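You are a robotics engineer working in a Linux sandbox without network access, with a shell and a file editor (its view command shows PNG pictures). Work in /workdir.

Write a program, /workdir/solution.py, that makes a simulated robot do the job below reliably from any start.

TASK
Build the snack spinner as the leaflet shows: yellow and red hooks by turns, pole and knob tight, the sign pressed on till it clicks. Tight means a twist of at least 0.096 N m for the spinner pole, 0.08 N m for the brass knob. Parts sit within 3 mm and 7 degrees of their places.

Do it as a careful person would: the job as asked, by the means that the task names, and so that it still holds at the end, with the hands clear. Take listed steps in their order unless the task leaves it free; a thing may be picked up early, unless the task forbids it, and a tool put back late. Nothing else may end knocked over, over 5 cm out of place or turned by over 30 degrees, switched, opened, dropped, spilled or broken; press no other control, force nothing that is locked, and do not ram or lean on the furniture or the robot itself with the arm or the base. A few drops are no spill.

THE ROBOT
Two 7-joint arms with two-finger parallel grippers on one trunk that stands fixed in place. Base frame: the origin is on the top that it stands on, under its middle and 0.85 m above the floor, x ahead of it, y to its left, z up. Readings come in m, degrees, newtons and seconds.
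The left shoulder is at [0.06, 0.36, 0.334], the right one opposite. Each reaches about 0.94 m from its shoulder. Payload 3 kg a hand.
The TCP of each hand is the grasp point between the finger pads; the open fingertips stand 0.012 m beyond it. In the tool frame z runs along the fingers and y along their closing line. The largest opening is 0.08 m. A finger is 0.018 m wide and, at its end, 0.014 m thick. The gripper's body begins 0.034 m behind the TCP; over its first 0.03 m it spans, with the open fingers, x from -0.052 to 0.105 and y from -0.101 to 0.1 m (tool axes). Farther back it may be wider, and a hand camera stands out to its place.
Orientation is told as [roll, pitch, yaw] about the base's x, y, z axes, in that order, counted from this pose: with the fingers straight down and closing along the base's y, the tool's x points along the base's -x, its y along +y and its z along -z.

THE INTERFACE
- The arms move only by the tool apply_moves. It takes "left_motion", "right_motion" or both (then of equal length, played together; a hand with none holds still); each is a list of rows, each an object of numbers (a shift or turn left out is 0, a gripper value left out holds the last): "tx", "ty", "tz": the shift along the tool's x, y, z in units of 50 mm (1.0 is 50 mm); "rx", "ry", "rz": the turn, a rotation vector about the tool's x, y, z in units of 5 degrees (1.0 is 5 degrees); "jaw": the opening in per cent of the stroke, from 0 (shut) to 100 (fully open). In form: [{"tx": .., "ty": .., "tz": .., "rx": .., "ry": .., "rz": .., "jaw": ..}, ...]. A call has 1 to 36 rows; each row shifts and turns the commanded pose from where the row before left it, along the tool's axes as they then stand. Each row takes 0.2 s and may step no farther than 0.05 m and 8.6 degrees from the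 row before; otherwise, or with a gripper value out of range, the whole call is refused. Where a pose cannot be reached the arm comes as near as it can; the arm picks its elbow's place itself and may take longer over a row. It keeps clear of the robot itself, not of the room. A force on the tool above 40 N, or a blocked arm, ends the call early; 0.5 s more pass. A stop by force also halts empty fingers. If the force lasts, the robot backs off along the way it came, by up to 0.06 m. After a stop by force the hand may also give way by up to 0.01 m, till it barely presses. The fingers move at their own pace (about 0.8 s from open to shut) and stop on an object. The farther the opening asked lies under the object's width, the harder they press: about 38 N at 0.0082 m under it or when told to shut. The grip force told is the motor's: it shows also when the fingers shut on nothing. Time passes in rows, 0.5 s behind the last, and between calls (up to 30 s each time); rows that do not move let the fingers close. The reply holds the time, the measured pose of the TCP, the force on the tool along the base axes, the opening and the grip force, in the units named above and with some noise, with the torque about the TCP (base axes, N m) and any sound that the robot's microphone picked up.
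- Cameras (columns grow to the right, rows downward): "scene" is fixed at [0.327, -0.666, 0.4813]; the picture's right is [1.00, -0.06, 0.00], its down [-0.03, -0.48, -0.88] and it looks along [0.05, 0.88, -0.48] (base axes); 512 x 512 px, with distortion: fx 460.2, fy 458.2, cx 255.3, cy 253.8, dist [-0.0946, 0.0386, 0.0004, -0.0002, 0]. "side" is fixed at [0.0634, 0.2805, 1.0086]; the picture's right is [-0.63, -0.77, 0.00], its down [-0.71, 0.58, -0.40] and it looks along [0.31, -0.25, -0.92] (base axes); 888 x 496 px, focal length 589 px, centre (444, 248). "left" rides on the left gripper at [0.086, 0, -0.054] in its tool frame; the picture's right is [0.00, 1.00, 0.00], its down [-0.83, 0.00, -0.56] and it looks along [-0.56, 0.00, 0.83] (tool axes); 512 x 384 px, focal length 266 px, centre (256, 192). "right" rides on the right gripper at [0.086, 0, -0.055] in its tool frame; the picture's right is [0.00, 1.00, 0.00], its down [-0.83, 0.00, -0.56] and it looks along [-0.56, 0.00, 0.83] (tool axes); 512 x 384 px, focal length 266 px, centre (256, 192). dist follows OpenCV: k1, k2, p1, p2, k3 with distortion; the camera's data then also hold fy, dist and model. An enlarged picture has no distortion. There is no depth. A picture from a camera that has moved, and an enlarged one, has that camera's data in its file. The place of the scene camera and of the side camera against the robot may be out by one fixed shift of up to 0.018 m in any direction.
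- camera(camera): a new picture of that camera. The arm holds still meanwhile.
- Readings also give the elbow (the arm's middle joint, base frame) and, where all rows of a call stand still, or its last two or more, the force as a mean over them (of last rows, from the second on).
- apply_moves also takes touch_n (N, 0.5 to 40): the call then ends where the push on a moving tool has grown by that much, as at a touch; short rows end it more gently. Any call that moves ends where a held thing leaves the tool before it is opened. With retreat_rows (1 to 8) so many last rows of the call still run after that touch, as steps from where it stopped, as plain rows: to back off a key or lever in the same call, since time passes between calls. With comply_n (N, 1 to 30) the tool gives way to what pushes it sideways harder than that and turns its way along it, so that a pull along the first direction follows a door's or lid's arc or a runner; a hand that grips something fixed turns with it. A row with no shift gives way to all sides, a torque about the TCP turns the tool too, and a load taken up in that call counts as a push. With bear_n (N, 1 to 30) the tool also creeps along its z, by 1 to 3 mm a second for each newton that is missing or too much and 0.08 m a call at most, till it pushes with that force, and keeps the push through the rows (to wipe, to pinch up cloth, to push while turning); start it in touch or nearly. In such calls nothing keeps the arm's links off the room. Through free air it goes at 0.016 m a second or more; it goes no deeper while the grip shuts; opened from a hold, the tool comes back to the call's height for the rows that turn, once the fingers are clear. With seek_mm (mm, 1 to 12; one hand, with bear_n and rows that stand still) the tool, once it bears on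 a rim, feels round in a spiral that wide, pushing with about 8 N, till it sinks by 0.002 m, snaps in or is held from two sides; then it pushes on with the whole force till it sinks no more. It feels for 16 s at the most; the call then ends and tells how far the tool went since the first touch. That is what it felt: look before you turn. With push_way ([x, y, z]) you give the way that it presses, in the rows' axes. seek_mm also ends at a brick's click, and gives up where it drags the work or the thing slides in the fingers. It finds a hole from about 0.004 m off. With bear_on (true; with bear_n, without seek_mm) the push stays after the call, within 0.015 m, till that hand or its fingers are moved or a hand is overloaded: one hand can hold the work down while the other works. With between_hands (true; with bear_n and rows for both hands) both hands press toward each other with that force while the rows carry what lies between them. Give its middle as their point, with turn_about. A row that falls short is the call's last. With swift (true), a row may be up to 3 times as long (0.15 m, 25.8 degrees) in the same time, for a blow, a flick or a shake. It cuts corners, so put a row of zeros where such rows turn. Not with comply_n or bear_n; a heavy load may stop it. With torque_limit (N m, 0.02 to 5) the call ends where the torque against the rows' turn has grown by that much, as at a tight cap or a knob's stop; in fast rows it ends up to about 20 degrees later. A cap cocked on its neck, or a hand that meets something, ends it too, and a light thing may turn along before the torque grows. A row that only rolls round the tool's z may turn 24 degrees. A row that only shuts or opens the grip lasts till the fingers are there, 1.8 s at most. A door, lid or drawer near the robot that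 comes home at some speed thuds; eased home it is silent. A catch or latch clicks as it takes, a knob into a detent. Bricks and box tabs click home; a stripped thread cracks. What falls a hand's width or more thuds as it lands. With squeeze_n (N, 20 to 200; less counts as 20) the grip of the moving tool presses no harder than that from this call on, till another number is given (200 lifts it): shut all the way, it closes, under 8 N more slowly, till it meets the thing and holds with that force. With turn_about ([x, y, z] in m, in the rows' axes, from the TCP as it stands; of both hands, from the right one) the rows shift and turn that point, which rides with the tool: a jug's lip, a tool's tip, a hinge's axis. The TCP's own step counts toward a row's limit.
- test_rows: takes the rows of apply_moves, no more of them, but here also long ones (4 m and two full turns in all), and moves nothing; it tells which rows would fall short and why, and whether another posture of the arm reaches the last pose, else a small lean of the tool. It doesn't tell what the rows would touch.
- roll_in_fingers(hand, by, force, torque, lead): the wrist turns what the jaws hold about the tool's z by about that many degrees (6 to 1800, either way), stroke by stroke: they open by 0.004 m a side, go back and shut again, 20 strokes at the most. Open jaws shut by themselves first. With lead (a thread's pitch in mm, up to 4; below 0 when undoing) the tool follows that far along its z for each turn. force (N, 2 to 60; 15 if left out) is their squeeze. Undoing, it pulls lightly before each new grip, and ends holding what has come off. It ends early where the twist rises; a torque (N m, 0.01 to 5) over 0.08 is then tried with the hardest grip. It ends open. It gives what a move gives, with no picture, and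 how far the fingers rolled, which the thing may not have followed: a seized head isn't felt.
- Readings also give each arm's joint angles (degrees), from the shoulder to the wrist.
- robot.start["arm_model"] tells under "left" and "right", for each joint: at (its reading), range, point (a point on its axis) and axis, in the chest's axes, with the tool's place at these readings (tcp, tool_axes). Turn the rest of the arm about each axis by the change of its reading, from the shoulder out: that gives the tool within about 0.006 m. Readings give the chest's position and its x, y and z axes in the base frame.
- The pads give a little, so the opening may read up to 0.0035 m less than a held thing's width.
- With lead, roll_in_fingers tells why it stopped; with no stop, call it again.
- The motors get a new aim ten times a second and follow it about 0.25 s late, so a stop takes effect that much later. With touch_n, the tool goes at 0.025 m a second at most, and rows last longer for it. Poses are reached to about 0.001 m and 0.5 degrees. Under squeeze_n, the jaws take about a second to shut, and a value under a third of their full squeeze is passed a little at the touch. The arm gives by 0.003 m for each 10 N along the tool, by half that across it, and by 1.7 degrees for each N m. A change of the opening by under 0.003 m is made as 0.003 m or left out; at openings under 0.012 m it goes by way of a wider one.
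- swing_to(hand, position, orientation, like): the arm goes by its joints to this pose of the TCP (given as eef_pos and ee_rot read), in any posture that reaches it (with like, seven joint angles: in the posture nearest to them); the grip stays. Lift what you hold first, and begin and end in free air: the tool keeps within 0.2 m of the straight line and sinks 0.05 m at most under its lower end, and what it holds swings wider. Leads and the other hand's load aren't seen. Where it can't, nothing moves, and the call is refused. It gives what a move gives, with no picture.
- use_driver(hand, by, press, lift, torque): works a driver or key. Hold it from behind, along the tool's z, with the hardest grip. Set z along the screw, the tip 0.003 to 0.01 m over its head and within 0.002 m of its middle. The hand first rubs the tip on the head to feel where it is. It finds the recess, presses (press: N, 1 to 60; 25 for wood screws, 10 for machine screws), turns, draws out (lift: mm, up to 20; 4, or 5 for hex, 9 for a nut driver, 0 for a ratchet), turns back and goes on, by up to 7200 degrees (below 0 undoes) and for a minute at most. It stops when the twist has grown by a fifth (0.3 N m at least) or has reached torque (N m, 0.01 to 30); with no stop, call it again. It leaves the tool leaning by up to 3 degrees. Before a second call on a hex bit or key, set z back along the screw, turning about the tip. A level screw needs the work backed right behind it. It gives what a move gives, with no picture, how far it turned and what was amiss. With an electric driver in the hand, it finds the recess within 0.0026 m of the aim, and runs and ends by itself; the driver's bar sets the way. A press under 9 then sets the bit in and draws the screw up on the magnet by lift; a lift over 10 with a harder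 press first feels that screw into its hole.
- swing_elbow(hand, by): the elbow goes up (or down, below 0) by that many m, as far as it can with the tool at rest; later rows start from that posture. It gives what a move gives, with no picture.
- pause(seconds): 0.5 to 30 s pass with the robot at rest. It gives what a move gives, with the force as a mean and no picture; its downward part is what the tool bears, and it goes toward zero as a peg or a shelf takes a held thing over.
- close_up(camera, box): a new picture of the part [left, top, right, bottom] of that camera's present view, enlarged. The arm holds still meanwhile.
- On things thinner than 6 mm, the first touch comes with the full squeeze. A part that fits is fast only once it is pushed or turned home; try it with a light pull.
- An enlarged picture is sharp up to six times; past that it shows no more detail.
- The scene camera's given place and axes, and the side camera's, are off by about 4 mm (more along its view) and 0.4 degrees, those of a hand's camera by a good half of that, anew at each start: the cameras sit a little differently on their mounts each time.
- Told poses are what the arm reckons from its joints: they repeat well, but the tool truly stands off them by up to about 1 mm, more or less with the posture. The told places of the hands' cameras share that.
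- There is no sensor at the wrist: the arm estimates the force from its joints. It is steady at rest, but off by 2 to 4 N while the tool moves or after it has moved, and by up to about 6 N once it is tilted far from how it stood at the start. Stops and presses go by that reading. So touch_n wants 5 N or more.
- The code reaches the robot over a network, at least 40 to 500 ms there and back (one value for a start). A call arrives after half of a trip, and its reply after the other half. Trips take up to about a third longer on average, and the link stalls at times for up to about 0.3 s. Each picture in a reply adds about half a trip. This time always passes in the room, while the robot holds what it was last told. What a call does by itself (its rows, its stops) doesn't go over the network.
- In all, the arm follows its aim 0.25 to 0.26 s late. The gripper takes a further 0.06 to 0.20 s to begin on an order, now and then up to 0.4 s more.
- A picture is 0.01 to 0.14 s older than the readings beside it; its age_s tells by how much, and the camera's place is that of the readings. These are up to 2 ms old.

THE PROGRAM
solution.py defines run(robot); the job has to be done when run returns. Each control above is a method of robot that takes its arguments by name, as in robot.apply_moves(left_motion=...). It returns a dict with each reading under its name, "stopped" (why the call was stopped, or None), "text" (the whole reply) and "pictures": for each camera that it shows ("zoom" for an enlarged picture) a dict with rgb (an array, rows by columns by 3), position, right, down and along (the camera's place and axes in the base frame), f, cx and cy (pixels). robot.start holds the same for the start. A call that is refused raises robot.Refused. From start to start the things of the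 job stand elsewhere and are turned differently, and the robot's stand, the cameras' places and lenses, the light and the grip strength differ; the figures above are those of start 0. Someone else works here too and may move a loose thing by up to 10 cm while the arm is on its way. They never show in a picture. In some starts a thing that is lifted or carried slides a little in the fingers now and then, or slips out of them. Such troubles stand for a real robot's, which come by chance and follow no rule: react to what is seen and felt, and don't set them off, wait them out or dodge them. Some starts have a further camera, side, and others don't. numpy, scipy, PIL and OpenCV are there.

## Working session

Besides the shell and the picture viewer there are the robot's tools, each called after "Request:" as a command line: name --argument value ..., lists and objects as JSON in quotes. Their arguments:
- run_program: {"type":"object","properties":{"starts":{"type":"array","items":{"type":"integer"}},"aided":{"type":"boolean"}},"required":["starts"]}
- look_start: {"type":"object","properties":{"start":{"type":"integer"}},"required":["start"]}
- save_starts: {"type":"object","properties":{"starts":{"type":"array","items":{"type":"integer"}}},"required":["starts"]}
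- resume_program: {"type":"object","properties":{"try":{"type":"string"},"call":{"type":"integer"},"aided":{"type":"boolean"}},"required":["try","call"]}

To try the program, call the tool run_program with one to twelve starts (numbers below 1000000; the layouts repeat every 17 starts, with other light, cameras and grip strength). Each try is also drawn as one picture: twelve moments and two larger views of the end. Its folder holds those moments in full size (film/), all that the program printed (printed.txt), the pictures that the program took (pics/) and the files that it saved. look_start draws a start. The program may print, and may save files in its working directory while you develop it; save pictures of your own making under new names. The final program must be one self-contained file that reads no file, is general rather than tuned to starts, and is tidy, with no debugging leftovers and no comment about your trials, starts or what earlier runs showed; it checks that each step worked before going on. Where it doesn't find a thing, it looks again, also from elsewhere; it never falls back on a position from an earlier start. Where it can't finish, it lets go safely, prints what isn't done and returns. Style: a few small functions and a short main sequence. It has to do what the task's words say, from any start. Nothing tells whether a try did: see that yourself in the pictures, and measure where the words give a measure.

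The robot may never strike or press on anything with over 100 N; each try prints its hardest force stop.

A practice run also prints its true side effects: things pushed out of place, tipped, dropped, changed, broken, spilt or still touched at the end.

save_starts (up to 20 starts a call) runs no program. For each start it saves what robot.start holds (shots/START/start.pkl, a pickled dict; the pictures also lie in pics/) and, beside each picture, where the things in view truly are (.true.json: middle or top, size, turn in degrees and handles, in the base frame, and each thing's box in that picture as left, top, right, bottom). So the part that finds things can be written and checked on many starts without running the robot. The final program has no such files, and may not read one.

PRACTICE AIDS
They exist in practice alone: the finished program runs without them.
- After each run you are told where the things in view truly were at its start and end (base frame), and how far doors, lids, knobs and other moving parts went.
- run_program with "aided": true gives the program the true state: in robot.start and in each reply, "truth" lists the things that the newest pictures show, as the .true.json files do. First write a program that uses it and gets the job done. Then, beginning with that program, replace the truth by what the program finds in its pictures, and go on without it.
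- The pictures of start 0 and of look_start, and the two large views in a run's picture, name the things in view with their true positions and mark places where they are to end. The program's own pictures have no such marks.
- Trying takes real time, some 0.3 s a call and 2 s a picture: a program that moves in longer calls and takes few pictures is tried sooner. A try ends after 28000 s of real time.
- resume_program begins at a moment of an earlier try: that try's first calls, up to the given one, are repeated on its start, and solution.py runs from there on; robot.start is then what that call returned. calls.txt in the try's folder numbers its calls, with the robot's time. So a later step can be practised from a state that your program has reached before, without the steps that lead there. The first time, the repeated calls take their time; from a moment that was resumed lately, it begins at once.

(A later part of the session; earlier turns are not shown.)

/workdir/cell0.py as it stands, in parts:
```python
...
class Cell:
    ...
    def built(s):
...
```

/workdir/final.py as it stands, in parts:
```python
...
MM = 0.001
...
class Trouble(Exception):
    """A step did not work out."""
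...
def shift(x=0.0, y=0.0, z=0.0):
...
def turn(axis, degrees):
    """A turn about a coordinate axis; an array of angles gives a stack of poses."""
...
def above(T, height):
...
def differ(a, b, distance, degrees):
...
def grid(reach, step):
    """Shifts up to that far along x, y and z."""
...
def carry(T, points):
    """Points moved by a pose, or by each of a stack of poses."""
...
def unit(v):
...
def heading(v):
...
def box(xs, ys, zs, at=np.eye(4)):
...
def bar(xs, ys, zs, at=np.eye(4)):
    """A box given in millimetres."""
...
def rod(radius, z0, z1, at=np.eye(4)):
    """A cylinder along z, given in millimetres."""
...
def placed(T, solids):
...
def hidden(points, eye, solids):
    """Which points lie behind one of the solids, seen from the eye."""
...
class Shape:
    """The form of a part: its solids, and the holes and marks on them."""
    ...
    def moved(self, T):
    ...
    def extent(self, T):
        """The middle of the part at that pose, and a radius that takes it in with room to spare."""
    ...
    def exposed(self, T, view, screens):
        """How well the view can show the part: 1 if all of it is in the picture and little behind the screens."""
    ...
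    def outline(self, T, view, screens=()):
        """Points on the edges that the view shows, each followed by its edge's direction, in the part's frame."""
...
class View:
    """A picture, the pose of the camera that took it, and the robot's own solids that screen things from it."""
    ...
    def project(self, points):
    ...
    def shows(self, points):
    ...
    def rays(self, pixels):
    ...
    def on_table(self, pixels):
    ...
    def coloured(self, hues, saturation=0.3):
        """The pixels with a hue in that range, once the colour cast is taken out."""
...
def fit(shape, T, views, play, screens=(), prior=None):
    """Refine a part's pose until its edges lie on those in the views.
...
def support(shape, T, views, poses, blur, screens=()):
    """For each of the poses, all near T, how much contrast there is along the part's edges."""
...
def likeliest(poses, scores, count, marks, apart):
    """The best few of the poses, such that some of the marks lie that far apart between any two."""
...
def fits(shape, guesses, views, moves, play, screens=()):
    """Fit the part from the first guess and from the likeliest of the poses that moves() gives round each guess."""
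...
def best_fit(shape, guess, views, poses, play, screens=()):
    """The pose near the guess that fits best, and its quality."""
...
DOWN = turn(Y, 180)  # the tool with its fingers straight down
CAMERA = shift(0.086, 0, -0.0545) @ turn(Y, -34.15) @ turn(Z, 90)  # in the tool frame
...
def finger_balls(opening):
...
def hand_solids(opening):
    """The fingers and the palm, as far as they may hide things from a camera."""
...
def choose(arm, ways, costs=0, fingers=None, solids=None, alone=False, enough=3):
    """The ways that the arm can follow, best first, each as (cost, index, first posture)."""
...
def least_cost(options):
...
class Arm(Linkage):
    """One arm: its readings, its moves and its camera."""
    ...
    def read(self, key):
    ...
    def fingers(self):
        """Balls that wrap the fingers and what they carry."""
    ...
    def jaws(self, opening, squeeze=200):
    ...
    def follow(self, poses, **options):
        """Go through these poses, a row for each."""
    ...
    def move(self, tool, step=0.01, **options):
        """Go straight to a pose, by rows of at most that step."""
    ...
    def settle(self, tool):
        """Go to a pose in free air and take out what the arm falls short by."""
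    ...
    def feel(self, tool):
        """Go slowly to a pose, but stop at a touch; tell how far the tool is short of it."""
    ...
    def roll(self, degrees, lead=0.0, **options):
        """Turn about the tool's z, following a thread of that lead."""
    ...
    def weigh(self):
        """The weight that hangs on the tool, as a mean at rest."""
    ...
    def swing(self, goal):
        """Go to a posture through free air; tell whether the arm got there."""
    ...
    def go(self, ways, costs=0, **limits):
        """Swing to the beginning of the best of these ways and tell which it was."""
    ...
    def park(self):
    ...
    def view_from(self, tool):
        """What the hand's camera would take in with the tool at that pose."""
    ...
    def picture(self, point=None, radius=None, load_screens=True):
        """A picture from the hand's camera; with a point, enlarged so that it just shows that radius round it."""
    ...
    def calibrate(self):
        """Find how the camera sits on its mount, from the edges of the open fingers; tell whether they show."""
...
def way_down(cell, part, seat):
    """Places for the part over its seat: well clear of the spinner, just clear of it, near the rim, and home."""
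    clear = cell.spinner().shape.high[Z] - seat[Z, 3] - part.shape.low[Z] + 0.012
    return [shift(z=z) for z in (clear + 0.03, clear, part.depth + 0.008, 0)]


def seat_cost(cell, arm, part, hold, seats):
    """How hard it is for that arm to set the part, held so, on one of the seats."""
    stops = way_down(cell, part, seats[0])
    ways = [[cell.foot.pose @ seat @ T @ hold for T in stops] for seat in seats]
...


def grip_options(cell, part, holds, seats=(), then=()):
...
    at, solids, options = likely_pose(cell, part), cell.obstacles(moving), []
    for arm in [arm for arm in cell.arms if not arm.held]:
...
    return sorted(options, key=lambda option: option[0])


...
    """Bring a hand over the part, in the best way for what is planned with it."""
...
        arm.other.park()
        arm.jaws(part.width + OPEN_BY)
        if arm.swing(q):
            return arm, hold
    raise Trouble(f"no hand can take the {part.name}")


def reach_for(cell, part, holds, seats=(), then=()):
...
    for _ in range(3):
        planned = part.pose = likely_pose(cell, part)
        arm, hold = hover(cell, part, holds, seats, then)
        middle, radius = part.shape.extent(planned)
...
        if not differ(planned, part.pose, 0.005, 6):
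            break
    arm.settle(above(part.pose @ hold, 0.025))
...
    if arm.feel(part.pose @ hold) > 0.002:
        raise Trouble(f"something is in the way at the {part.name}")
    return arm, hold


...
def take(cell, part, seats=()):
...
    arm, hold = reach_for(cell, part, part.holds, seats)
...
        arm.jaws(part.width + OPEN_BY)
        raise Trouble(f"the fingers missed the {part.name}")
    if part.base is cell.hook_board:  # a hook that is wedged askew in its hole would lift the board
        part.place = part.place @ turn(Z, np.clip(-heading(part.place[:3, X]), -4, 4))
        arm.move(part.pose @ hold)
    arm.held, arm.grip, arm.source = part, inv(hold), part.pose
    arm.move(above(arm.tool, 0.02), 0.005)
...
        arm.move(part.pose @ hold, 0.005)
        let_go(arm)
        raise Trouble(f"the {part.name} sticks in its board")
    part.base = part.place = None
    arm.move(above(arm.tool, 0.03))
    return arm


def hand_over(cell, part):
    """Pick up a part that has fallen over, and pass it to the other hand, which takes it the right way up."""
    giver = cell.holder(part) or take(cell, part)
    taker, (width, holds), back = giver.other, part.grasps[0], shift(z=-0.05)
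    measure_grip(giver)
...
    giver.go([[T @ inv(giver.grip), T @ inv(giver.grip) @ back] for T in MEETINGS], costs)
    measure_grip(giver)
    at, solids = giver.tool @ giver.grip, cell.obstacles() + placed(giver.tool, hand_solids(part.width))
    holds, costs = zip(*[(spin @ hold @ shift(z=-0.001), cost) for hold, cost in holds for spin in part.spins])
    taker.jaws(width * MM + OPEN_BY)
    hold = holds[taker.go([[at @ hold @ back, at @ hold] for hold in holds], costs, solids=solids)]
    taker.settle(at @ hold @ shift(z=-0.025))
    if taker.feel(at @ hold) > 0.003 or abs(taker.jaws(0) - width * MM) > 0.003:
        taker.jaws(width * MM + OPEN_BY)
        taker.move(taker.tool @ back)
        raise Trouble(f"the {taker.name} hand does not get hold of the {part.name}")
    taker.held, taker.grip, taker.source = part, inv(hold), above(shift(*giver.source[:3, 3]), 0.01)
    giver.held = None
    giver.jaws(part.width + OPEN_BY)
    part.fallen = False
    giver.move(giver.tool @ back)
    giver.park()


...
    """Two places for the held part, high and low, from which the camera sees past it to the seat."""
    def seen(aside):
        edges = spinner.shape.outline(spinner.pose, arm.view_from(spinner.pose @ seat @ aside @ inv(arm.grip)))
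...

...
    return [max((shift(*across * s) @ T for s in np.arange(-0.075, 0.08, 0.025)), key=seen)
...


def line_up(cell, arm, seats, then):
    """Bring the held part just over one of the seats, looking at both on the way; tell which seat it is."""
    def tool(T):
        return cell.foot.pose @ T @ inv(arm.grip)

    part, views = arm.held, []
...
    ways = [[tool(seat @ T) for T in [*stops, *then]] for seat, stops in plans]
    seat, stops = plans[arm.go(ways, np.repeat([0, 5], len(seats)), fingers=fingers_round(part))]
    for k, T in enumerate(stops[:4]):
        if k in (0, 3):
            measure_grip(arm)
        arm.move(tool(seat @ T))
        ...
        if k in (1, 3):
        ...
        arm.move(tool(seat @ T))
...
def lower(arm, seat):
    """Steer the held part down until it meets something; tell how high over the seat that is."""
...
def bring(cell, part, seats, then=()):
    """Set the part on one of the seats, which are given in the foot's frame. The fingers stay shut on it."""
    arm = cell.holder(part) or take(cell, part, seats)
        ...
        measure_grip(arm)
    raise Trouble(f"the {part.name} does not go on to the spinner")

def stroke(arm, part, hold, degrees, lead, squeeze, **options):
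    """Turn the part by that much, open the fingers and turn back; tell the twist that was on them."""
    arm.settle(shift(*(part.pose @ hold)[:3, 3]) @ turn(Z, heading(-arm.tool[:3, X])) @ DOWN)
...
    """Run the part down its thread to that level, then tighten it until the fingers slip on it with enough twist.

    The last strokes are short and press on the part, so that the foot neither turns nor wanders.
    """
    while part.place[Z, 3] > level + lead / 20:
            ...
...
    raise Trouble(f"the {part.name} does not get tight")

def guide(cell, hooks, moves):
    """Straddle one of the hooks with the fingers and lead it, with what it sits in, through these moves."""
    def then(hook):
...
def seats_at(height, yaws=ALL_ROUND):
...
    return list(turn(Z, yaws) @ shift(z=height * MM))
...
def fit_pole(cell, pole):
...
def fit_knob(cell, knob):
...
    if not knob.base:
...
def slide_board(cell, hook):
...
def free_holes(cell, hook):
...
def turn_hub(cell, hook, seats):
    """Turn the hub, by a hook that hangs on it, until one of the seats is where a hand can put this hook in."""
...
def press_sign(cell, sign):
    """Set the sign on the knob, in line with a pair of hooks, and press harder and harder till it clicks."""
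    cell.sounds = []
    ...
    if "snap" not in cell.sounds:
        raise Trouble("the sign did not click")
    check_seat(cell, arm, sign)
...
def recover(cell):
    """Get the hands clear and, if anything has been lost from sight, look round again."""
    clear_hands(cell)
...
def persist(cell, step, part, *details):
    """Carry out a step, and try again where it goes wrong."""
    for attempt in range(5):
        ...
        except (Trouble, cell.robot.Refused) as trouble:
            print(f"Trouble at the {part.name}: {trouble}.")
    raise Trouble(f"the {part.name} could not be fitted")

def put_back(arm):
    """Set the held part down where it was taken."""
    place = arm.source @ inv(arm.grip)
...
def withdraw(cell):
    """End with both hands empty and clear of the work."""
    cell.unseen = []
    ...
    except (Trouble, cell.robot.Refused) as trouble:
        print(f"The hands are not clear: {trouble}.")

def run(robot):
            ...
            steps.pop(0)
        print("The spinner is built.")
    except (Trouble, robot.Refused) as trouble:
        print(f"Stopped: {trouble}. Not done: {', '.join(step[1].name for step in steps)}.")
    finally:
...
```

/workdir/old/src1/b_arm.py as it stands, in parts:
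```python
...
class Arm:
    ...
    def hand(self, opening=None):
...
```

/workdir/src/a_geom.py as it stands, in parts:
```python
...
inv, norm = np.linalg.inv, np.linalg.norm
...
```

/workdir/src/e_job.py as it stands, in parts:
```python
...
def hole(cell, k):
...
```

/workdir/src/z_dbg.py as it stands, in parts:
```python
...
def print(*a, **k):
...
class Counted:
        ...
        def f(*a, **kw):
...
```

```bash
cd /workdir && cat > fin/3.py <<'EOF'


# ---------------------------------------------------------------- the parts

FOOT = Shape([rod(84.8, 0, 8.5), rod(4, 22, 33.8), rod(3, 33.8, 36)])
DOME = [rod(84.8, 0, 10.5), rod(81.5, 0, 13.3), rod(73, 0, 15.3), rod(60, 0, 22)]  # the foot as the fingers meet it
POLE = Shape([rod(12.6, 0, 22.5), rod(8, 22.5, 145), rod(13.9, 145, 150), rod(5, 150, 182), rod(3, 182, 191.5)])
RING = Shape([rod(13, 0.6, 7.4), rod(12.4, 0, 8)], [rod(5.5, 0, 8)])
HUB = Shape([rod(29, 0, 22)],
            [rod(5.45, 0, 22)] + [bar((15, 23), (-4, 4), (22, 22), turn(Z, a)) for a in range(0, 360, 60)])
KNOB = Shape([rod(12.6, 0, 28.8), rod(3.2, 28.8, 39.4), rod(2.2, 39.4, 40.4)], [rod(3, 0, 0), rod(12.65, 13.6, 13.6)])
HOOK = Shape([bar((-3.6, 46), (-3.7, 3.7), (0, 15.7)),
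              bar((-3.7, 3.7), (-3.7, 3.7), (-12.6, 0)), bar((-2.6, 2.6), (-2.6, 2.6), (-15, -14.5)),
              rod(1.6, 46, 94, shift(z=0.008) @ turn(Y, 90)), rod(1.6, 0, 14.1, shift(0.094, 0, 0.008) @ turn(Y, 45))])
SIGN = Shape([bar((-44, 44), (-2.95, 2.95), (14.5, 64)), rod(7.5, 0, 14.5)])
SIGN_PEG = shift(0.09, 0)
PEGS = [SIGN_PEG, shift(0.03, -0.045), shift(0, 0.025), shift(-0.08, 0.035), shift(-0.08, -0.035)]
PART_BOARD = Shape([bar((-125, 125), (-75, 75), (0, 10))] + [rod(3.5, 10, 21, at) for at in PEGS])
HOOK_BOARD = Shape([bar((-30, 140), (-125, 125), (-21, 0))])
LEAFLET = Shape([bar((0, 0), (-210, 210), (0, 297), turn(Y, 28))])
LEAFLET_STAND = [bar((-3, 200), (-215, 215), (0, 300), turn(Y, 28))]

RED, YELLOW, GREEN, TEAL, GLASS = (-12, 12), (30, 55), (120, 155), (160, 195), (70, 170)  # ranges of hue
FINE, ALL_ROUND, COARSE = (np.arange(0, 360, step) for step in (4, 15, 45))


def lying(level, yaws=(0,), tilt=0, axis=Y):
    """Ways to lie on the table: tilted about an axis, turned by the yaws, the main solid's middle so many mm up."""
    return [shift(z=level * MM) @ turn(Z, yaw) @ turn(axis, tilt) for yaw in yaws]


def grips(height, tilts, at=np.eye(4)):
    """Tool poses from above with the fingertips that many mm over a place on the part, each with its cost."""
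    levels = [height * MM + 0.008 * np.cos(a) + 0.009 * abs(np.sin(a)) for a in np.radians(tilts)]
    return [(at @ shift(z=level) @ DOWN @ turn(Y, tilt) @ shift(z=-0.004), abs(tilt) / 40)
            for level, tilt in zip(levels, tilts)]


def knob_grip(tilt, height, back):
    """A tool pose on the knob with its cost. Slanted fingers can take it lying and set it on upright."""
    return shift(z=height * MM) @ DOWN @ turn(Y, tilt) @ shift(z=-back * MM), abs(abs(tilt) - 60) / 60 + 0.3 * (back - 6)


# For each part its width in mm and the grips on it: as a rule, and when it has fallen over.
POLE_GRASPS = [(10, grips(153, [0])),
               (16, [grip for side in (90, -90) for grip in grips(-10, [0], shift(z=0.07) @ turn(Y, side))])]
RING_GRASPS = [(26, grips(1.5, [0, 15, -15, 30, 45]))]
HUB_GRASPS = [(58, grips(4, [0, 15, -15, 30])),
              (58, grips(-16, [0, 30, -45, 45], turn(Y, 180)))]
KNOB_GRASPS = [(26, [knob_grip(side * tilt, height, back) for side in (1, -1) for tilt, height, back in
                     ((0, 12, 6), (45, 16, 6), (60, 16, 6), (75, 16, 6), (90, 16, 6), (90, 13, 9))])]
SIGN_GRASPS = [(6, grips(42, [0, 15, -15])),
               (15, grips(-6, [0, -15], shift(z=0.003) @ turn(Z, 90) @ turn(Y, -90)))]
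HOOK_GRASPS = [(7.8, [grip for side in (0, 180)
                      for grip in grips(2.5, [0, 15, -15, 30, -30], shift(0.017) @ turn(Z, side))]),
               (7.8, [grip for side in (90, -90)
                      for grip in grips(-2.7, [-15], shift(z=-0.011) @ turn(Z, side) @ turn(Y, -90))])]


class Part:
    """A thing on the table. Its frame has z up as it sits on the spinner, and its origin at its base."""

    def __init__(self, name, shape, rests=(), falls=(), hues=None, grasps=(), spins=ALL_ROUND, depth=0.0):
        self.name, self.shape, self.hues, self.grasps = name, shape, hues, grasps
        self.mark = shape.solids[0][0][:3, 3]  # the middle of its main solid
        self.rests = [T @ shift(*-self.mark) for T in rests]  # the ways it may lie
        self.falls = [T @ shift(*-self.mark) for T in falls]  # further ways, once it has been dropped
        self.spins = turn(Z, spins)  # the turns that leave it the same to the fingers
        self.depth = depth * MM  # how far it goes down from its first touch to its seat
        tilt = np.degrees(0.003 / shape.radius)
        self.play = (0.005, 0.005, 0.005, tilt, tilt, tilt) if grasps else (0.005, 0.005, 0.0005, 0.02, 0.02, tilt)
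        self.base, self.place = None, None  # what it sits on, if it moves with that, and its pose there
        self.dropped, self.fallen = False, False

    @property
    def pose(self):
        """Where it is in the base frame; None while it is in a hand or has yet to be found."""
        if self.base is None:
            return self.place
        return None if self.base.pose is None else self.base.pose @ self.place

    @pose.setter
    def pose(self, T):
        self.place = T if self.base is None else inv(self.base.pose) @ T

    @property
    def solids(self):
        return [] if self.pose is None else placed(self.pose, self.shape.solids)

    @property
    def lies(self):
        return self.rests + self.falls if self.dropped else self.rests

    @property
    def width(self):
        return self.grasps[self.fallen][0] * MM

    @property
    def holds(self):
        return self.grasps[self.fallen][1]

    def sweep(self, T):
        """A ball that takes in the part, however it may lie at the place of that pose."""
        points = carry(np.array(self.lies), self.shape.points).reshape(-1, 3) + carry(T, [self.mark]) * [1, 1, 0]
        return (points.min(0) + points.max(0)) / 2, np.ptp(points, axis=0).max() / 2 + 0.012


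# The table, the wall behind it, the height that the arms keep under, and the robot's mast with its foot.
LIMITS = [box((-1, 1), (-2, 2), (-1, 0)), box((0.68, 1), (-2, 2), (0, 2)), box((0.12, 1), (-2, 2), (0.9, 2)),
          box((-0.4, 0.02), (-0.03, 0.03), (0, 1)), box((-0.3, 0.05), (-0.05, 0.05), (0, 0.12))]
OVER_TABLE, BESIDE_TABLE = box((0.15, 1), (-1, 1), (0, 0.3)), box((0.19, 1), (0.52, 1), (0, 2))


class Cell:
    """The robot and what it knows of the things around it."""

    def __init__(self, robot):
        self.robot, self.readings, self.sounds = robot, dict(robot.start), []
        self.arms = [Arm(self, "right"), Arm(self, "left")]
        self.leaflet = Part("leaflet", LEAFLET, lying(131, range(-21, 22, 3)))
        self.part_board, self.hook_board = Part("part board", PART_BOARD), Part("hook board", HOOK_BOARD)
        self.foot = Part("spinner foot", FOOT, lying(4.25))
        self.pole = Part("spinner pole", POLE, lying(19), lying(18, FINE, 90), grasps=POLE_GRASPS, depth=9.5)
        self.ring = Part("bearing ring", RING, lying(9) + lying(10, COARSE, 30), grasps=RING_GRASPS, depth=42)
        self.hub = Part("hub", HUB, [T @ turn(Z, a) for T in lying(19) + lying(19, COARSE, 17) for a in ALL_ROUND[:4]],
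                        lying(16, tilt=180) + lying(34, FINE[::2], 90), GREEN, HUB_GRASPS, depth=34)
        self.knob = Part("brass knob", KNOB, lying(19, FINE[::2], 90) + lying(20), [], YELLOW, KNOB_GRASPS, depth=5)
        self.sign = Part("sign", SIGN, lying(47, range(0, 180, 6)), lying(10, FINE, 95, X), TEAL, SIGN_GRASPS,
                         spins=[0, 180], depth=11)
        self.hooks = [Part(f"{colour} hook", HOOK, lying(29, FINE), lying(12, FINE, 90, X) + lying(12, FINE, -90, X),
                           hues, HOOK_GRASPS, spins=[0], depth=15)
                      for colour, hues in (("yellow", YELLOW), ("red", RED)) for _ in range(3)]
        self.parts = [self.foot, self.hub, self.sign, self.knob, *self.hooks, self.pole, self.ring,
                      self.part_board, self.hook_board]
        self.room = []  # what stands round the work
        self.unseen = [OVER_TABLE, BESIDE_TABLE]  # avoided until it has been looked at
        self.slid = 0  # how many cm the hooks' board has been slid away from the robot

    def holder(self, part):
        return next((arm for arm in self.arms if arm.held is part), None)

    def loose(self, parts):
        """Those of the parts that are neither on the spinner nor in a hand."""
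        return [part for part in parts if part.base is not self.foot and not self.holder(part)]

    def hooks_on(self, base):
        return [hook for hook in self.hooks if hook.base is base]

    def spinner(self, but=None):
        """The foot and all that is on it, as one part."""
        shapes = [FOOT] + [p.shape.moved(p.place) for p in self.parts if p.base is self.foot and p is not but]
        whole = Part("spinner", Shape([solid for shape in shapes for solid in shape.solids],
                                      [hole for shape in shapes for hole in shape.holes]))
        whole.pose = self.foot.pose
        return whole

    def screens(self, but=()):
        return [solid for part in self.parts if part not in but for solid in part.solids]

    def obstacles(self, but=()):
        dome = [] if self.foot.pose is None else placed(self.foot.pose, DOME)
        return LIMITS + self.unseen + self.room + dome + self.screens(but)


# ---------------------------------------------------------------- finding things

# Places for a hand's camera: x, y, z, the way that it faces and how far it looks up from straight down.
LOOKOUTS = [(0.3, -0.1, 0.48, 0, 8), (0.3, 0.3, 0.48, 0, 8), (0.2, 0.05, 0.58, 0, 30), (0.5, -0.1, 0.48, 180, 20),
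            (0.35, 0.2, 0.48, -90, 20), (0.33, -0.3, 0.48, 90, 20), (0.2, 0.15, 0.58, 0, 30), (0.2, -0.15, 0.48, 0, 0)]
STANDING = (0.003, 0.003, 0.0005, 0.4, 0.4, 5)  # the play of a part that stands level on something


def scan(part, view, screens):
    """The likeliest poses of the part on the table, judged from a whole picture."""
    step = max(0.0025, part.shape.solids[0][1].max() / 18)
    spots = np.stack(np.meshgrid(np.arange(0.05, 0.66, step), np.arange(-0.45, 0.65, step), [0.025]), -1).reshape(-1, 3)
    spots = spots[view.shows(spots)]
    spots = spots[~hidden(spots, view.eye[:3, 3], view.screens + screens)] * [1, 1, 0]
    tint = cv2.GaussianBlur(view.coloured(part.hues) * 1.0, (0, 0), 4) if part.hues else np.ones(view.size[::-1])
    bare, poses, scores = View(view.picture, view.eye, []), [np.zeros((0, 4, 4))], [[]]
    for rest in part.lies:
        likely = spots[view.shows(spots[:, None] + carry(rest, [part.shape.low, part.shape.high, part.mark])).all(1)]
        columns, rows = view.project(likely + carry(rest, [part.mark])).round().astype(int).T
        weights, tiles = tint[rows, columns], np.floor(likely / (40 * step)) @ (1, 100, 0)
        for tile in np.unique(tiles[weights > 0.2]):
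            chosen = (tiles == tile) & (weights > 0.2)
            near = rest + np.pad(likely[chosen, :, None], ((0, 0), (0, 1), (3, 0)))
            score = np.sqrt(weights[chosen]) * support(part.shape, near.mean(0), [bare], near, 0.6 + 200 * step)
            poses.append(near[np.argsort(-score)[:300]])
            scores.append(-np.sort(-score)[:300])
    return likeliest(np.concatenate(poses), np.concatenate(scores), 14, [part.mark], min(0.03, part.shape.radius))


def overlap(part, T, view):
    """How well the part at that pose covers a patch of its colour, from 0 to 1."""
    tint, eye = view.coloured(part.hues)[::3, ::3], view.eye[:3, 3]
    pixels = 3 * np.stack(np.indices(tint.shape)[::-1], -1).reshape(-1, 2)
    inside = hidden(eye + 2 * view.rays(pixels), eye, placed(T, part.shape.solids)).reshape(tint.shape)
    near = cv2.dilate(inside.astype(np.uint8), np.ones((21, 21))) > 0
    return (tint & inside).sum() / (1 + (inside | tint & near).sum())


def recognise(part, guess, view, screens):
    """Try all the ways that the part may lie near the guess; give the best merit and its pose."""
    def merit(T, quality):
        plain = 0.8 if T[Z, Z] < -0.9 else 1  # upside down, a part has fewer edges to show and fits more easily
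        colour = 0.4 + overlap(part, T, view) if part.hues else 1
        return quality * plain * colour * part.shape.exposed(T, view, screens) ** 2

    spot = shift(*carry(guess, [part.mark])[0, :2])
    step = 4 * norm(view.eye[:3, 3] - spot[:3, 3]) / view.f
    moves, guesses = grid((5 * step, 5 * step, 0), step), [guess] + [spot @ rest for rest in part.lies]
    found = fits(part.shape, guesses, [view], lambda T: moves @ T, part.play, screens)
    return max(((merit(T, quality), T) for T, quality in found), key=lambda f: f[0])


def look_for(cell, arm, view, wanted):
    """Zoom in on the likely places for these parts, which look alike, and give a pose to those that are found."""
    def best(least):
        poses = np.array(taken + [T for merit, T in found if merit > least]).reshape(-1, 4, 4)
        merits = np.array([9] * len(taken) + [merit for merit, _ in found if merit > least])
        return likeliest(poses, merits, len(taken + wanted), [part.mark], 0.015)[len(taken):]

    part, screens, found = max(wanted, key=lambda twin: twin.dropped), cell.room + cell.screens(), []
    taken = [twin.pose for twin in cell.parts if twin.name == part.name and twin.pose is not None]
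    for guess in scan(part, view, cell.room):
        found.append(recognise(part, guess, arm.picture(*part.sweep(guess)), screens))
        if len(best(0.5)) == len(wanted):
            break
    for twin, T in zip(wanted, sorted(best(0.35), key=lambda T: (T[Z, Z] > 0.5, T[X, 3]))):
        twin.pose, twin.fallen = T, bool(twin.falls and T[Z, Z] < 0.5)


def survey(cell, parts, first=0):
    """Look over the table from one place after the other until these parts are found; give the arm that looked."""
    for part in parts:
        part.base = part.place = None
    for x, y, z, yaw, pitch in LOOKOUTS[first:] + LOOKOUTS[:first]:
        arm = cell.arms[y > 0.1]
        arm.other.park()
        if not arm.held:
            arm.jaws(0)
        try:
            arm.go([[shift(x, y, z) @ turn(Z, yaw) @ DOWN @ turn(Y, -pitch) @ turn(Z, 90) @ inv(CAMERA)]])
        except Trouble:
            continue
        view = arm.picture()
        for _, twins in itertools.groupby([part for part in parts if part.pose is None], lambda part: part.name):
            look_for(cell, arm, view, list(twins))
        if all(part.pose is not None for part in parts):
            return arm
    raise Trouble("not found: " + ", ".join(part.name for part in parts if part.pose is None))


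def bottles_in(view):
    """The space taken by the green bottles on the right, as a list of solids."""
    count, labels, stats, _ = cv2.connectedComponentsWithStats(view.coloured(GLASS, 0.15).astype(np.uint8))
    glass = np.isin(labels, [k for k in range(1, count) if stats[k, cv2.CC_STAT_AREA] > 0.012 * labels.size])
    y = view.on_table(np.argwhere(glass)[:, ::-1])[:, Y]
    return [box((0.2, 1), (-1, np.percentile(y[y < -0.1], 99.9)), (0, 0.28))] if (y < -0.1).any() else []


def find_parts(cell):
    """Find the loose parts, and by the sign on its peg their board."""
    parts, sign = cell.loose([cell.hub, cell.sign, cell.knob, cell.pole, cell.ring]), cell.sign
    if parts:
        survey(cell, parts)
    if sign in parts and sign.pose[Z, Z] > 0.98:
        boards = shift(*sign.pose[:2, 3]) @ turn(Z, heading(sign.pose[:3, X]) + np.array([90, -90])) @ inv(SIGN_PEG)
        near = cell.pole if cell.part_board.pose is None else cell.part_board
        cell.part_board.pose = min(boards, key=lambda T: norm((T - near.pose)[:2, 3]))


def find_hooks(cell):
    """Find the loose hooks, and by them their board."""
    hooks, board = cell.loose(cell.hooks), cell.hook_board
    if hooks:
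        survey(cell, hooks, first=1)
    racked = [hook for hook in hooks if not hook.fallen]
    if racked:
        x, y, _ = np.median([hook.pose[:3, 3] for hook in racked], 0)
        row = shift(x, y, -HOOK_BOARD.low[Z]) @ turn(Z, heading(sum(hook.pose[:3, X] for hook in racked)))
        board.pose = row if racked == cell.hooks else row @ shift(y=(inv(row) @ board.pose)[Y, 3])
    for hook in racked:
        hook.base, hook.pose = board, hook.pose


def look_round(cell):
    """Set up the cameras, then find the parts and what stands round them."""
    for arm in cell.arms:
        arm.move(shift(*np.minimum(0, (0.5, 0.36) - arm.tool[:2, 3])) @ arm.tool)  # away from the wall and the rack
        if not arm.calibrate():
            arm.park()
            if not arm.calibrate():
                raise Trouble(f"the {arm.name} camera does not show its fingers")
    arm = survey(cell, [cell.leaflet], first=2)
    cell.room = bottles_in(arm.picture()) + placed(cell.leaflet.pose, LEAFLET_STAND)
    survey(cell, [cell.foot])
    find_parts(cell)
    find_hooks(cell)
    cell.room.append(box((0.19, 1), (cell.hook_board.pose[Y, 3] + 0.118, 1), (0, 2)))  # the rack beside the table
    cell.unseen = []


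def locate(part, views, guesses, screens, reach, yaws=(0,)):
    """Find the part anew near one of the guesses, each a pose with its play. A level stand is preferred."""
    found = []
    for T, play in guesses:
        near = (grid(reach, 0.001)[:, None] @ T @ turn(Z, yaws)).reshape(-1, 4, 4)
        found.append((*best_fit(part.shape, T, views, near, play, screens), play))
    T, quality, _ = max(found, key=lambda f: f[1] + 0.07 * (f[2] is STANDING))
    if quality < 0.22:
        part.base = part.place = None
        raise Trouble(f"the {part.name} is not where it was")
    part.pose = T


def locate_spinner(cell, views, but=None, yaw=30, reach=0.008):
    """Find the spinner anew, leaving one part out. Only the hub shows how it is turned."""
    spinner = cell.spinner(but)
    if not cell.hub.base or but is cell.hub:
        yaw = 0.001
    guess = spinner.pose, (0.003, 0.003, 0.0007, 0.1, 0.1, yaw)
    try:
        locate(spinner, views, [guess], but.solids if but else [], (reach, reach, 0), np.arange(-yaw, yaw, 3))
    finally:
        cell.foot.pose = spinner.pose


def levelled(part):
    return shift(*carry(part.pose, [part.mark])[0]) @ turn(Z, heading(part.pose[:3, X])) @ shift(*-part.mark)


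def rested(cell, part, T, eye=(0.3, 0.1, 9)):
    """That pose of the part, drawn along the line of sight until it just stands on the table or a board."""
    points = carry(T, [point for point in part.shape.points if point[Z] > -0.0001])  # without a hook's peg
    ground = np.zeros(len(points))
    for at, half, _ in cell.part_board.solids[:1] + cell.hook_board.solids:
        ground[(abs(carry(inv(at), points)) < half - 0.004)[:, :2].all(1)] = at[Z, 3] + half[Z]
    sunk, sight = (ground - points[:, Z]).max(), eye - T[:3, 3]
    return shift(*sight / sight[Z] * sunk) @ T if sunk > -0.006 else T


def likely_pose(cell, part):
    """The part's pose, with a slight tilt and a small error of height taken out."""
    return rested(cell, part, levelled(part) if part.pose[Z, Z] > 0.98 else part.pose)


def look_closely(cell, part, views, reach):
    """Find the part anew, standing level or as it was thought to lie."""
    guesses = [] if part.base else [(part.pose, part.play)]
    if part.pose[Z, Z] > 0.7:
        guesses.append((rested(cell, part, levelled(part)), STANDING))
    yaws = np.arange(-10, 11) if len(part.spins) < 3 else (0,)
    locate(part, views, guesses, cell.screens([part]), (reach, reach, 0), yaws)
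    part.pose = rested(cell, part, part.pose, views[-1].eye[:3, 3])


def measure_grip(arm):
    """Find how the held part really lies in the fingers."""
    T, shape = arm.tool @ arm.grip, arm.held.shape.moved(arm.grip)
    views = [arm.picture(*ball, load_screens=False) for ball in (arm.held.shape.extent(T), (T[:3, 3], 0.025))]
    pitches = np.arange(-12, 12, np.degrees(0.0006 / shape.radius))
    slides = (grid((0.007, 0, 0.009), 0.001)[:, None] @ turn(Y, pitches)).reshape(-1, 4, 4)
    firm = fit(shape, arm.tool, views, (0.0003, 0.0003, 0.0005, 0.5, 0.8, 1))
    slid = best_fit(shape, arm.tool, views, arm.tool @ slides, (0.002, 0.0003, 0.003, 0.5, 3, 1))
    tool, quality = slid if slid[1] > firm[1] + 0.1 else firm
    if quality < 0.2:
        raise Trouble(f"the {arm.held.name} does not show between the fingers")
    arm.grip = inv(arm.tool) @ tool @ arm.grip


def check_seat(cell, arm, part):
    """Look whether the part sits where it should on the spinner."""
    seat, (middle, radius) = part.place, part.shape.extent(part.pose)
    views = [arm.picture(middle, radius + 0.02), arm.picture(part.pose[:3, 3], 0.035)]
    locate_spinner(cell, views, part)
    guess = part.pose, (0.001, 0.001, 0.01, 0.7, 0.7, 5)
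    locate(part, views, [guess], cell.screens([part]), (0.001, 0.001, part.depth))
    away, sight = (part.pose - cell.foot.pose @ seat)[:3, 3], unit((part.pose - views[0].eye)[:3, 3])
    if norm(np.cross(away, sight)) > 0.002 and max(norm(away[:2]), away[Z]) > 0.003:
        raise Trouble(f"the {part.name} is not seated")
    part.place[:3, 3] = seat[:3, 3]
EOF
cat > fin/4.py <<'EOF'


# ---------------------------------------------------------------- handling

GIVE = 0.0003  # how far the arm gives for each newton
OPEN_BY = 0.014  # how much wider than a part the fingers open
BOARD_WEIGHT = 3.2  # in N: the least that the hand feels when the hooks' board comes up with a hook
TIGHT, TWIST_NOISE = 0.096, 0.06  # in N m: the twist that does for both threads, and the scatter of one reading
STROKE = turn(Z, [-30, -60, -90, -120])  # the turn that the wrist needs room for when it screws
# Offsets at which to feel for a hole, along and across the camera's view.
FEEL_ROUND = sorted(grid((0.0026, 0.0013, 0), 0.0013)[:, :2, 3], key=lambda p: norm(p * [1, 2.1]))
# Ways to hold a part out to the other hand.
MEETINGS = [shift(0.4, 0, 0.42) @ turn(Z, yaw) @ turn(X, tilt) @ turn(Z, spin)
            for tilt in (0, 45, 90) for yaw in (COARSE if tilt else [0]) for spin in COARSE]


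def fingers_round(part):
    return finger_balls(part.width) + finger_balls(part.width + OPEN_BY)


def way_down(cell, part, seat):
    """Places for the part over its seat: well clear of the spinner, just clear of it, near the rim, and home."""
    clear = cell.spinner().shape.high[Z] - seat[Z, 3] - part.shape.low[Z] + 0.012
    return [shift(z=z) for z in (clear + 0.03, clear, part.depth + 0.008, 0)]


def seat_cost(cell, arm, part, hold, seats):
    """How hard it is for that arm to set the part, held so, on one of the seats."""
    stops = way_down(cell, part, seats[0])
    ways = [[cell.foot.pose @ seat @ T @ hold for T in stops] for seat in seats]
    return least_cost(choose(arm, ways, 0, fingers_round(part), cell.obstacles([part]), alone=True, enough=1))


def grip_options(cell, part, holds, seats=(), then=()):
    """Ways to take the part, make these moves with it and set it on one of the seats: (cost, arm, hold, posture)."""
    moving = [part] + (cell.hooks_on(part.base) if len(then) and part in cell.hooks else [])
    at, solids, options = likely_pose(cell, part), cell.obstacles(moving), []
    for arm in [arm for arm in cell.arms if not arm.held]:
        rated = [(hold, cost + (seat_cost(cell, arm, part, hold, seats) if seats else 0)) for hold, cost in holds]
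        rated = [(spin @ hold, cost) for hold, cost in rated for spin in part.spins]
        ways = [[above(at @ hold, 0.05), at @ hold] + [at @ T @ hold for T in then] for hold, _ in rated]
        costs = [cost + 6 * abs((at @ hold)[Z, Y]) + 0.5 * (arm.name == "left") for hold, cost in rated]
        for cost, i, q in choose(arm, ways, costs, fingers_round(part), solids, alone=True):
            options.append((cost, arm, rated[i][0], q))
    return sorted(options, key=lambda option: option[0])


def hover(cell, part, holds, seats, then):
    """Bring a hand over the part, in the best way for what is planned with it."""
    for _, arm, hold, q in grip_options(cell, part, holds, seats, then)[:6]:
        arm.other.park()
        arm.jaws(part.width + OPEN_BY)
        if arm.swing(q):
            return arm, hold
    raise Trouble(f"no hand can take the {part.name}")


def reach_for(cell, part, holds, seats=(), then=()):
    """Put the open fingers of a hand round the part, looking again on the way in case it has been moved."""
    for _ in range(3):
        planned = part.pose = likely_pose(cell, part)
        arm, hold = hover(cell, part, holds, seats, then)
        middle, radius = part.shape.extent(planned)
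        from_above = arm.picture(middle, max(radius, 0.05))
        look_closely(cell, part, [from_above], 0.01)
        if not differ(planned, part.pose, 0.005, 6):
            break
    arm.settle(above(part.pose @ hold, 0.025))
    from_near = arm.picture((part.pose @ hold @ shift(z=0.008))[:3, 3], part.width / 2 + 0.022)
    look_closely(cell, part, [from_above, from_near], 0.002)
    if arm.feel(part.pose @ hold) > 0.002:
        raise Trouble(f"something is in the way at the {part.name}")
    return arm, hold


def let_go(arm):
    arm.held = None
    arm.jaws(min(arm.width, 0.06) + OPEN_BY)
    arm.move(above(arm.tool, 0.05))


def take(cell, part, seats=()):
    """Pick the part up, drawing it slowly off its peg or out of its hole."""
    arm, hold = reach_for(cell, part, part.holds, seats)
    if abs(arm.jaws(0) - part.width) > 0.003:
        arm.jaws(part.width + OPEN_BY)
        raise Trouble(f"the fingers missed the {part.name}")
    if part.base is cell.hook_board:  # a hook that is wedged askew in its hole would lift the board
        part.place = part.place @ turn(Z, np.clip(-heading(part.place[:3, X]), -4, 4))
        arm.move(part.pose @ hold)
    arm.held, arm.grip, arm.source = part, inv(hold), part.pose
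    arm.move(above(arm.tool, 0.02), 0.005)
    if part.base is cell.hook_board and arm.weigh() > BOARD_WEIGHT:
        arm.move(part.pose @ hold, 0.005)
        let_go(arm)
        raise Trouble(f"the {part.name} sticks in its board")
    part.base = part.place = None
    arm.move(above(arm.tool, 0.03))
    return arm


def hand_over(cell, part):
    """Pick up a part that has fallen over, and pass it to the other hand, which takes it the right way up."""
    giver = cell.holder(part) or take(cell, part)
    taker, (width, holds), back = giver.other, part.grasps[0], shift(z=-0.05)
    measure_grip(giver)
    costs = [least_cost(choose(taker, [[T @ holds[0][0] @ back, T @ holds[0][0]]], alone=True)) for T in MEETINGS]
    giver.go([[T @ inv(giver.grip), T @ inv(giver.grip) @ back] for T in MEETINGS], costs)
    measure_grip(giver)
    at, solids = giver.tool @ giver.grip, cell.obstacles() + placed(giver.tool, hand_solids(part.width))
    holds, costs = zip(*[(spin @ hold @ shift(z=-0.001), cost) for hold, cost in holds for spin in part.spins])
    taker.jaws(width * MM + OPEN_BY)
    hold = holds[taker.go([[at @ hold @ back, at @ hold] for hold in holds], costs, solids=solids)]
    taker.settle(at @ hold @ shift(z=-0.025))
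    if taker.feel(at @ hold) > 0.003 or abs(taker.jaws(0) - width * MM) > 0.003:
        taker.jaws(width * MM + OPEN_BY)
        taker.move(taker.tool @ back)
        raise Trouble(f"the {taker.name} hand does not get hold of the {part.name}")
    taker.held, taker.grip, taker.source = part, inv(hold), above(shift(*giver.source[:3, 3]), 0.01)
    giver.held = None
    giver.jaws(part.width + OPEN_BY)
    part.fallen = False
    giver.move(giver.tool @ back)
    giver.park()


def peeping_places(cell, arm, seat):
    """Two places for the held part, high and low, from which the camera sees past it to the seat."""
    def seen(aside):
        edges = spinner.shape.outline(spinner.pose, arm.view_from(spinner.pose @ seat @ aside @ inv(arm.grip)))
        return np.exp(-norm(edges[:, :3] - above(seat, arm.held.depth)[:3, 3], axis=1) / 0.03).sum()

    spinner, across = cell.spinner(), np.cross(arm.grip[Y, :3], (0, 0, 1))
    return [max((shift(*across * s) @ T for s in np.arange(-0.075, 0.08, 0.025)), key=seen)
            for T in way_down(cell, arm.held, seat)[:2]]


def line_up(cell, arm, seats, then):
    """Bring the held part just over one of the seats, looking at both on the way; tell which seat it is."""
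    def tool(T):
        return cell.foot.pose @ T @ inv(arm.grip)

    part, views = arm.held, []
    down = way_down(cell, part, seats[0])
    plans = [(seat, first + down[1:]) for first in (peeping_places(cell, arm, seats[0]), down[:2]) for seat in seats]
    ways = [[tool(seat @ T) for T in [*stops, *then]] for seat, stops in plans]
    seat, stops = plans[arm.go(ways, np.repeat([0, 5], len(seats)), fingers=fingers_round(part))]
    for k, T in enumerate(stops[:4]):
        if k in (0, 3):
            measure_grip(arm)
        arm.move(tool(seat @ T))
        views.append(arm.picture(above(cell.foot.pose @ seat, part.depth)[:3, 3], 0.04))
        if k in (1, 3):
            locate_spinner(cell, views)
    if differ(arm.tool, tool(seat @ T), 0.003, 1.5):
        arm.move(tool(seat @ T))
    return seat


def lower(arm, seat):
    """Steer the held part down until it meets something; tell how high over the seat that is."""
    free, depth = arm.push, arm.held.depth
    while True:
        x, y, height = (arm.tool @ arm.grip - seat)[:3, 3]
        if arm.push - free > 7 or height < -0.005:
            break
        steer = -0.8 * (height > depth - 0.001)
        arm.move(shift(steer * x, steer * y, -0.003 if 0.004 < height < depth - 0.004 else -0.0015) @ arm.tool)
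    arm.move(above(arm.tool, (arm.push - free) * GIVE))
    return height


def bring(cell, part, seats, then=()):
    """Set the part on one of the seats, which are given in the foot's frame. The fingers stay shut on it."""
    arm = cell.holder(part) or take(cell, part, seats)
    seat = line_up(cell, arm, seats, then)
    across = arm.tool[:3, Y] * [1, 1, 0]
    for a, b in FEEL_ROUND:
        aim = shift(*a * np.cross(across, (0, 0, 1)) + b * across) @ cell.foot.pose @ seat
        if part.depth < 0.006:  # too shallow to judge by sight, so feel first how high the rim is
            aim = above(aim, lower(arm, shift(*0.005 * across) @ aim) - part.depth)
            arm.move(above(arm.tool, 0.007))
        if lower(arm, aim) < max(0.55 * part.depth, part.depth - 0.01):
            arm.held, part.base, part.place = None, cell.foot, seat.copy()
            return arm
        arm.move(above(arm.tool, 0.005))
        measure_grip(arm)
    raise Trouble(f"the {part.name} does not go on to the spinner")


def stroke(arm, part, hold, degrees, lead, squeeze, **options):
    """Turn the part by that much, open the fingers and turn back; tell the twist that was on them."""
    arm.settle(shift(*(part.pose @ hold)[:3, 3]) @ turn(Z, heading(-arm.tool[:3, X])) @ DOWN)
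    arm.jaws(0, squeeze)
    arm.roll(degrees, lead, **options)
    loaded = arm.read("torque")[Z]
    arm.jaws(part.width + 0.008)
    twist = loaded - arm.read("torque")[Z]
    arm.roll(-degrees)
    return twist


def screw(cell, arm, part, hold, lead, level, squeeze):
    """Run the part down its thread to that level, then tighten it until the fingers slip on it with enough twist.

    The last strokes are short and press on the part, so that the foot neither turns nor wanders.
    """
    while part.place[Z, 3] > level + lead / 20:
        stroke(arm, part, hold, 120, lead, 20)
        part.place[Z, 3] -= lead / 3
    part.place[Z, 3], twists = level, []
    for k in range(30):
        twists.append(stroke(arm, part, hold, 24, lead, squeeze + 2 * max(0, k - 6), bear_n=12))
        if any(np.mean(twists[-n:]) > TIGHT + 2.5 * TWIST_NOISE / n ** 0.5 for n in range(4, k + 2)):
            let_go(arm)
            part.place = shift(z=level)
            return check_seat(cell, arm, part)
    raise Trouble(f"the {part.name} does not get tight")


def guide(cell, hooks, moves):
    """Straddle one of the hooks with the fingers and lead it, with what it sits in, through these moves."""
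    def then(hook):
        return inv(hook.pose) @ moves[[len(moves) // 2, -1]] @ hook.pose

    hook = min(hooks, key=lambda hook: least_cost(grip_options(cell, hook, hook.holds, then=then(hook))))
    place = hook.place
    arm, _ = reach_for(cell, hook, hook.holds, then=then(hook))
    arm.jaws(hook.width + 0.004)
    arm.follow(moves @ arm.tool)
    hook.base.pose, hook.place = moves[-1] @ hook.base.pose, place
    let_go(arm)


# ---------------------------------------------------------------- the leaflet's steps

def seats_at(height, yaws=ALL_ROUND):
    """Seats on the spinner's axis, that many mm over the table."""
    return list(turn(Z, yaws) @ shift(z=height * MM))


def put_on(cell, part, seats):
    arm = bring(cell, part, seats)
    let_go(arm)
    check_seat(cell, arm, part)


def fit_pole(cell, pole):
    """Set the pole on the foot's stud, let its thread take before letting go, and screw it tight."""
    lead = 0.0015
    if pole.base:
        arm, _ = reach_for(cell, pole, pole.holds, then=STROKE)
    else:
        arm = bring(cell, pole, seats_at(26.5), STROKE)
        hold = inv(pole.pose) @ arm.tool
        arm.follow([pole.pose @ turn(Z, -a) @ shift(z=-a / 360 * lead) @ hold for a in range(8, 121, 8)])
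        arm.jaws(pole.width + 0.008)
        arm.roll(-120)
        pole.place[Z, 3] -= lead / 3
    screw(cell, arm, pole, pole.holds[0][0], lead, level=0.022, squeeze=60)


def fit_knob(cell, knob):
    """Set the knob on the pole's tip, take it again from above, and screw it tight."""
    if not knob.base:
        let_go(bring(cell, knob, seats_at(210)))
    arm, hold = reach_for(cell, knob, grips(2, [0]), then=STROKE)
    screw(cell, arm, knob, hold, lead=0.001, level=0.204, squeeze=20)


def slide_board(cell, hook):
    """Where a hook of this colour is too near the robot or the leaflet for a hand, slide their board a little."""
    board, racked = cell.hook_board, cell.hooks_on(cell.hook_board)
    home, costs = board.pose, {}
    for cm in sorted(range(-2 - cell.slid, 5 - cell.slid), key=abs):
        board.pose = shift(cm / 100) @ home
        picks = [min(least_cost(grip_options(cell, twin, twin.holds)), 99 if twin is hook else 15)
                 for twin in racked if twin.name == hook.name]
        costs[cm] = max(picks) + 0.4 * abs(cm) + 2 * (cm != 0) + 5 * (cell.slid + cm > 3)
        if costs[0] < 6:
            break
    board.pose, cm = home, min(costs, key=costs.get)
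    if cm:
        guide(cell, racked, np.array([shift(x) for x in np.linspace(0, cm / 100 + 0.008 * np.sign(cm), 11)[1:]]))
        cell.slid += cm
        find_hooks(cell)


def free_holes(cell, hook):
    """The seats in the hub that keep the colours by turns. A hook droops a little in its hole."""
    hung = {round(heading((inv(cell.hub.place) @ other.place)[:3, 3]) / 60) % 6: other.name
            for other in cell.hooks_on(cell.foot) if other is not hook}
    return [cell.hub.place @ turn(Z, 60 * k) @ shift(0.019, 0, 0.022) @ turn(Y, 1.5) for k in range(6)
            if k not in hung and all((k - j) % 2 == (name != hook.name) for j, name in hung.items())]


def turn_hub(cell, hook, seats):
    """Turn the hub, by a hook that hangs on it, until one of the seats is where a hand can put this hook in."""
    home, arm, costs = cell.foot.pose, cell.holder(hook), {}
    for degrees in range(-180, 181, 30):
        cell.foot.pose = home @ turn(Z, degrees)
        if arm:
            cost = seat_cost(cell, arm, hook, inv(arm.grip), seats)
        else:
            cost = least_cost(grip_options(cell, hook, hook.holds, seats))
        costs[degrees] = cost + 0.01 * abs(degrees) + 1.2 * (degrees != 0)
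    cell.foot.pose, degrees = home, min(costs, key=costs.get)
    while degrees:
        step = np.clip(degrees, -60, 60)
        moves = cell.foot.pose @ turn(Z, np.linspace(0, step, 13)[1:]) @ inv(cell.foot.pose)
        guide(cell, cell.hooks_on(cell.foot), moves)
        degrees -= step


def hang(cell, hook):
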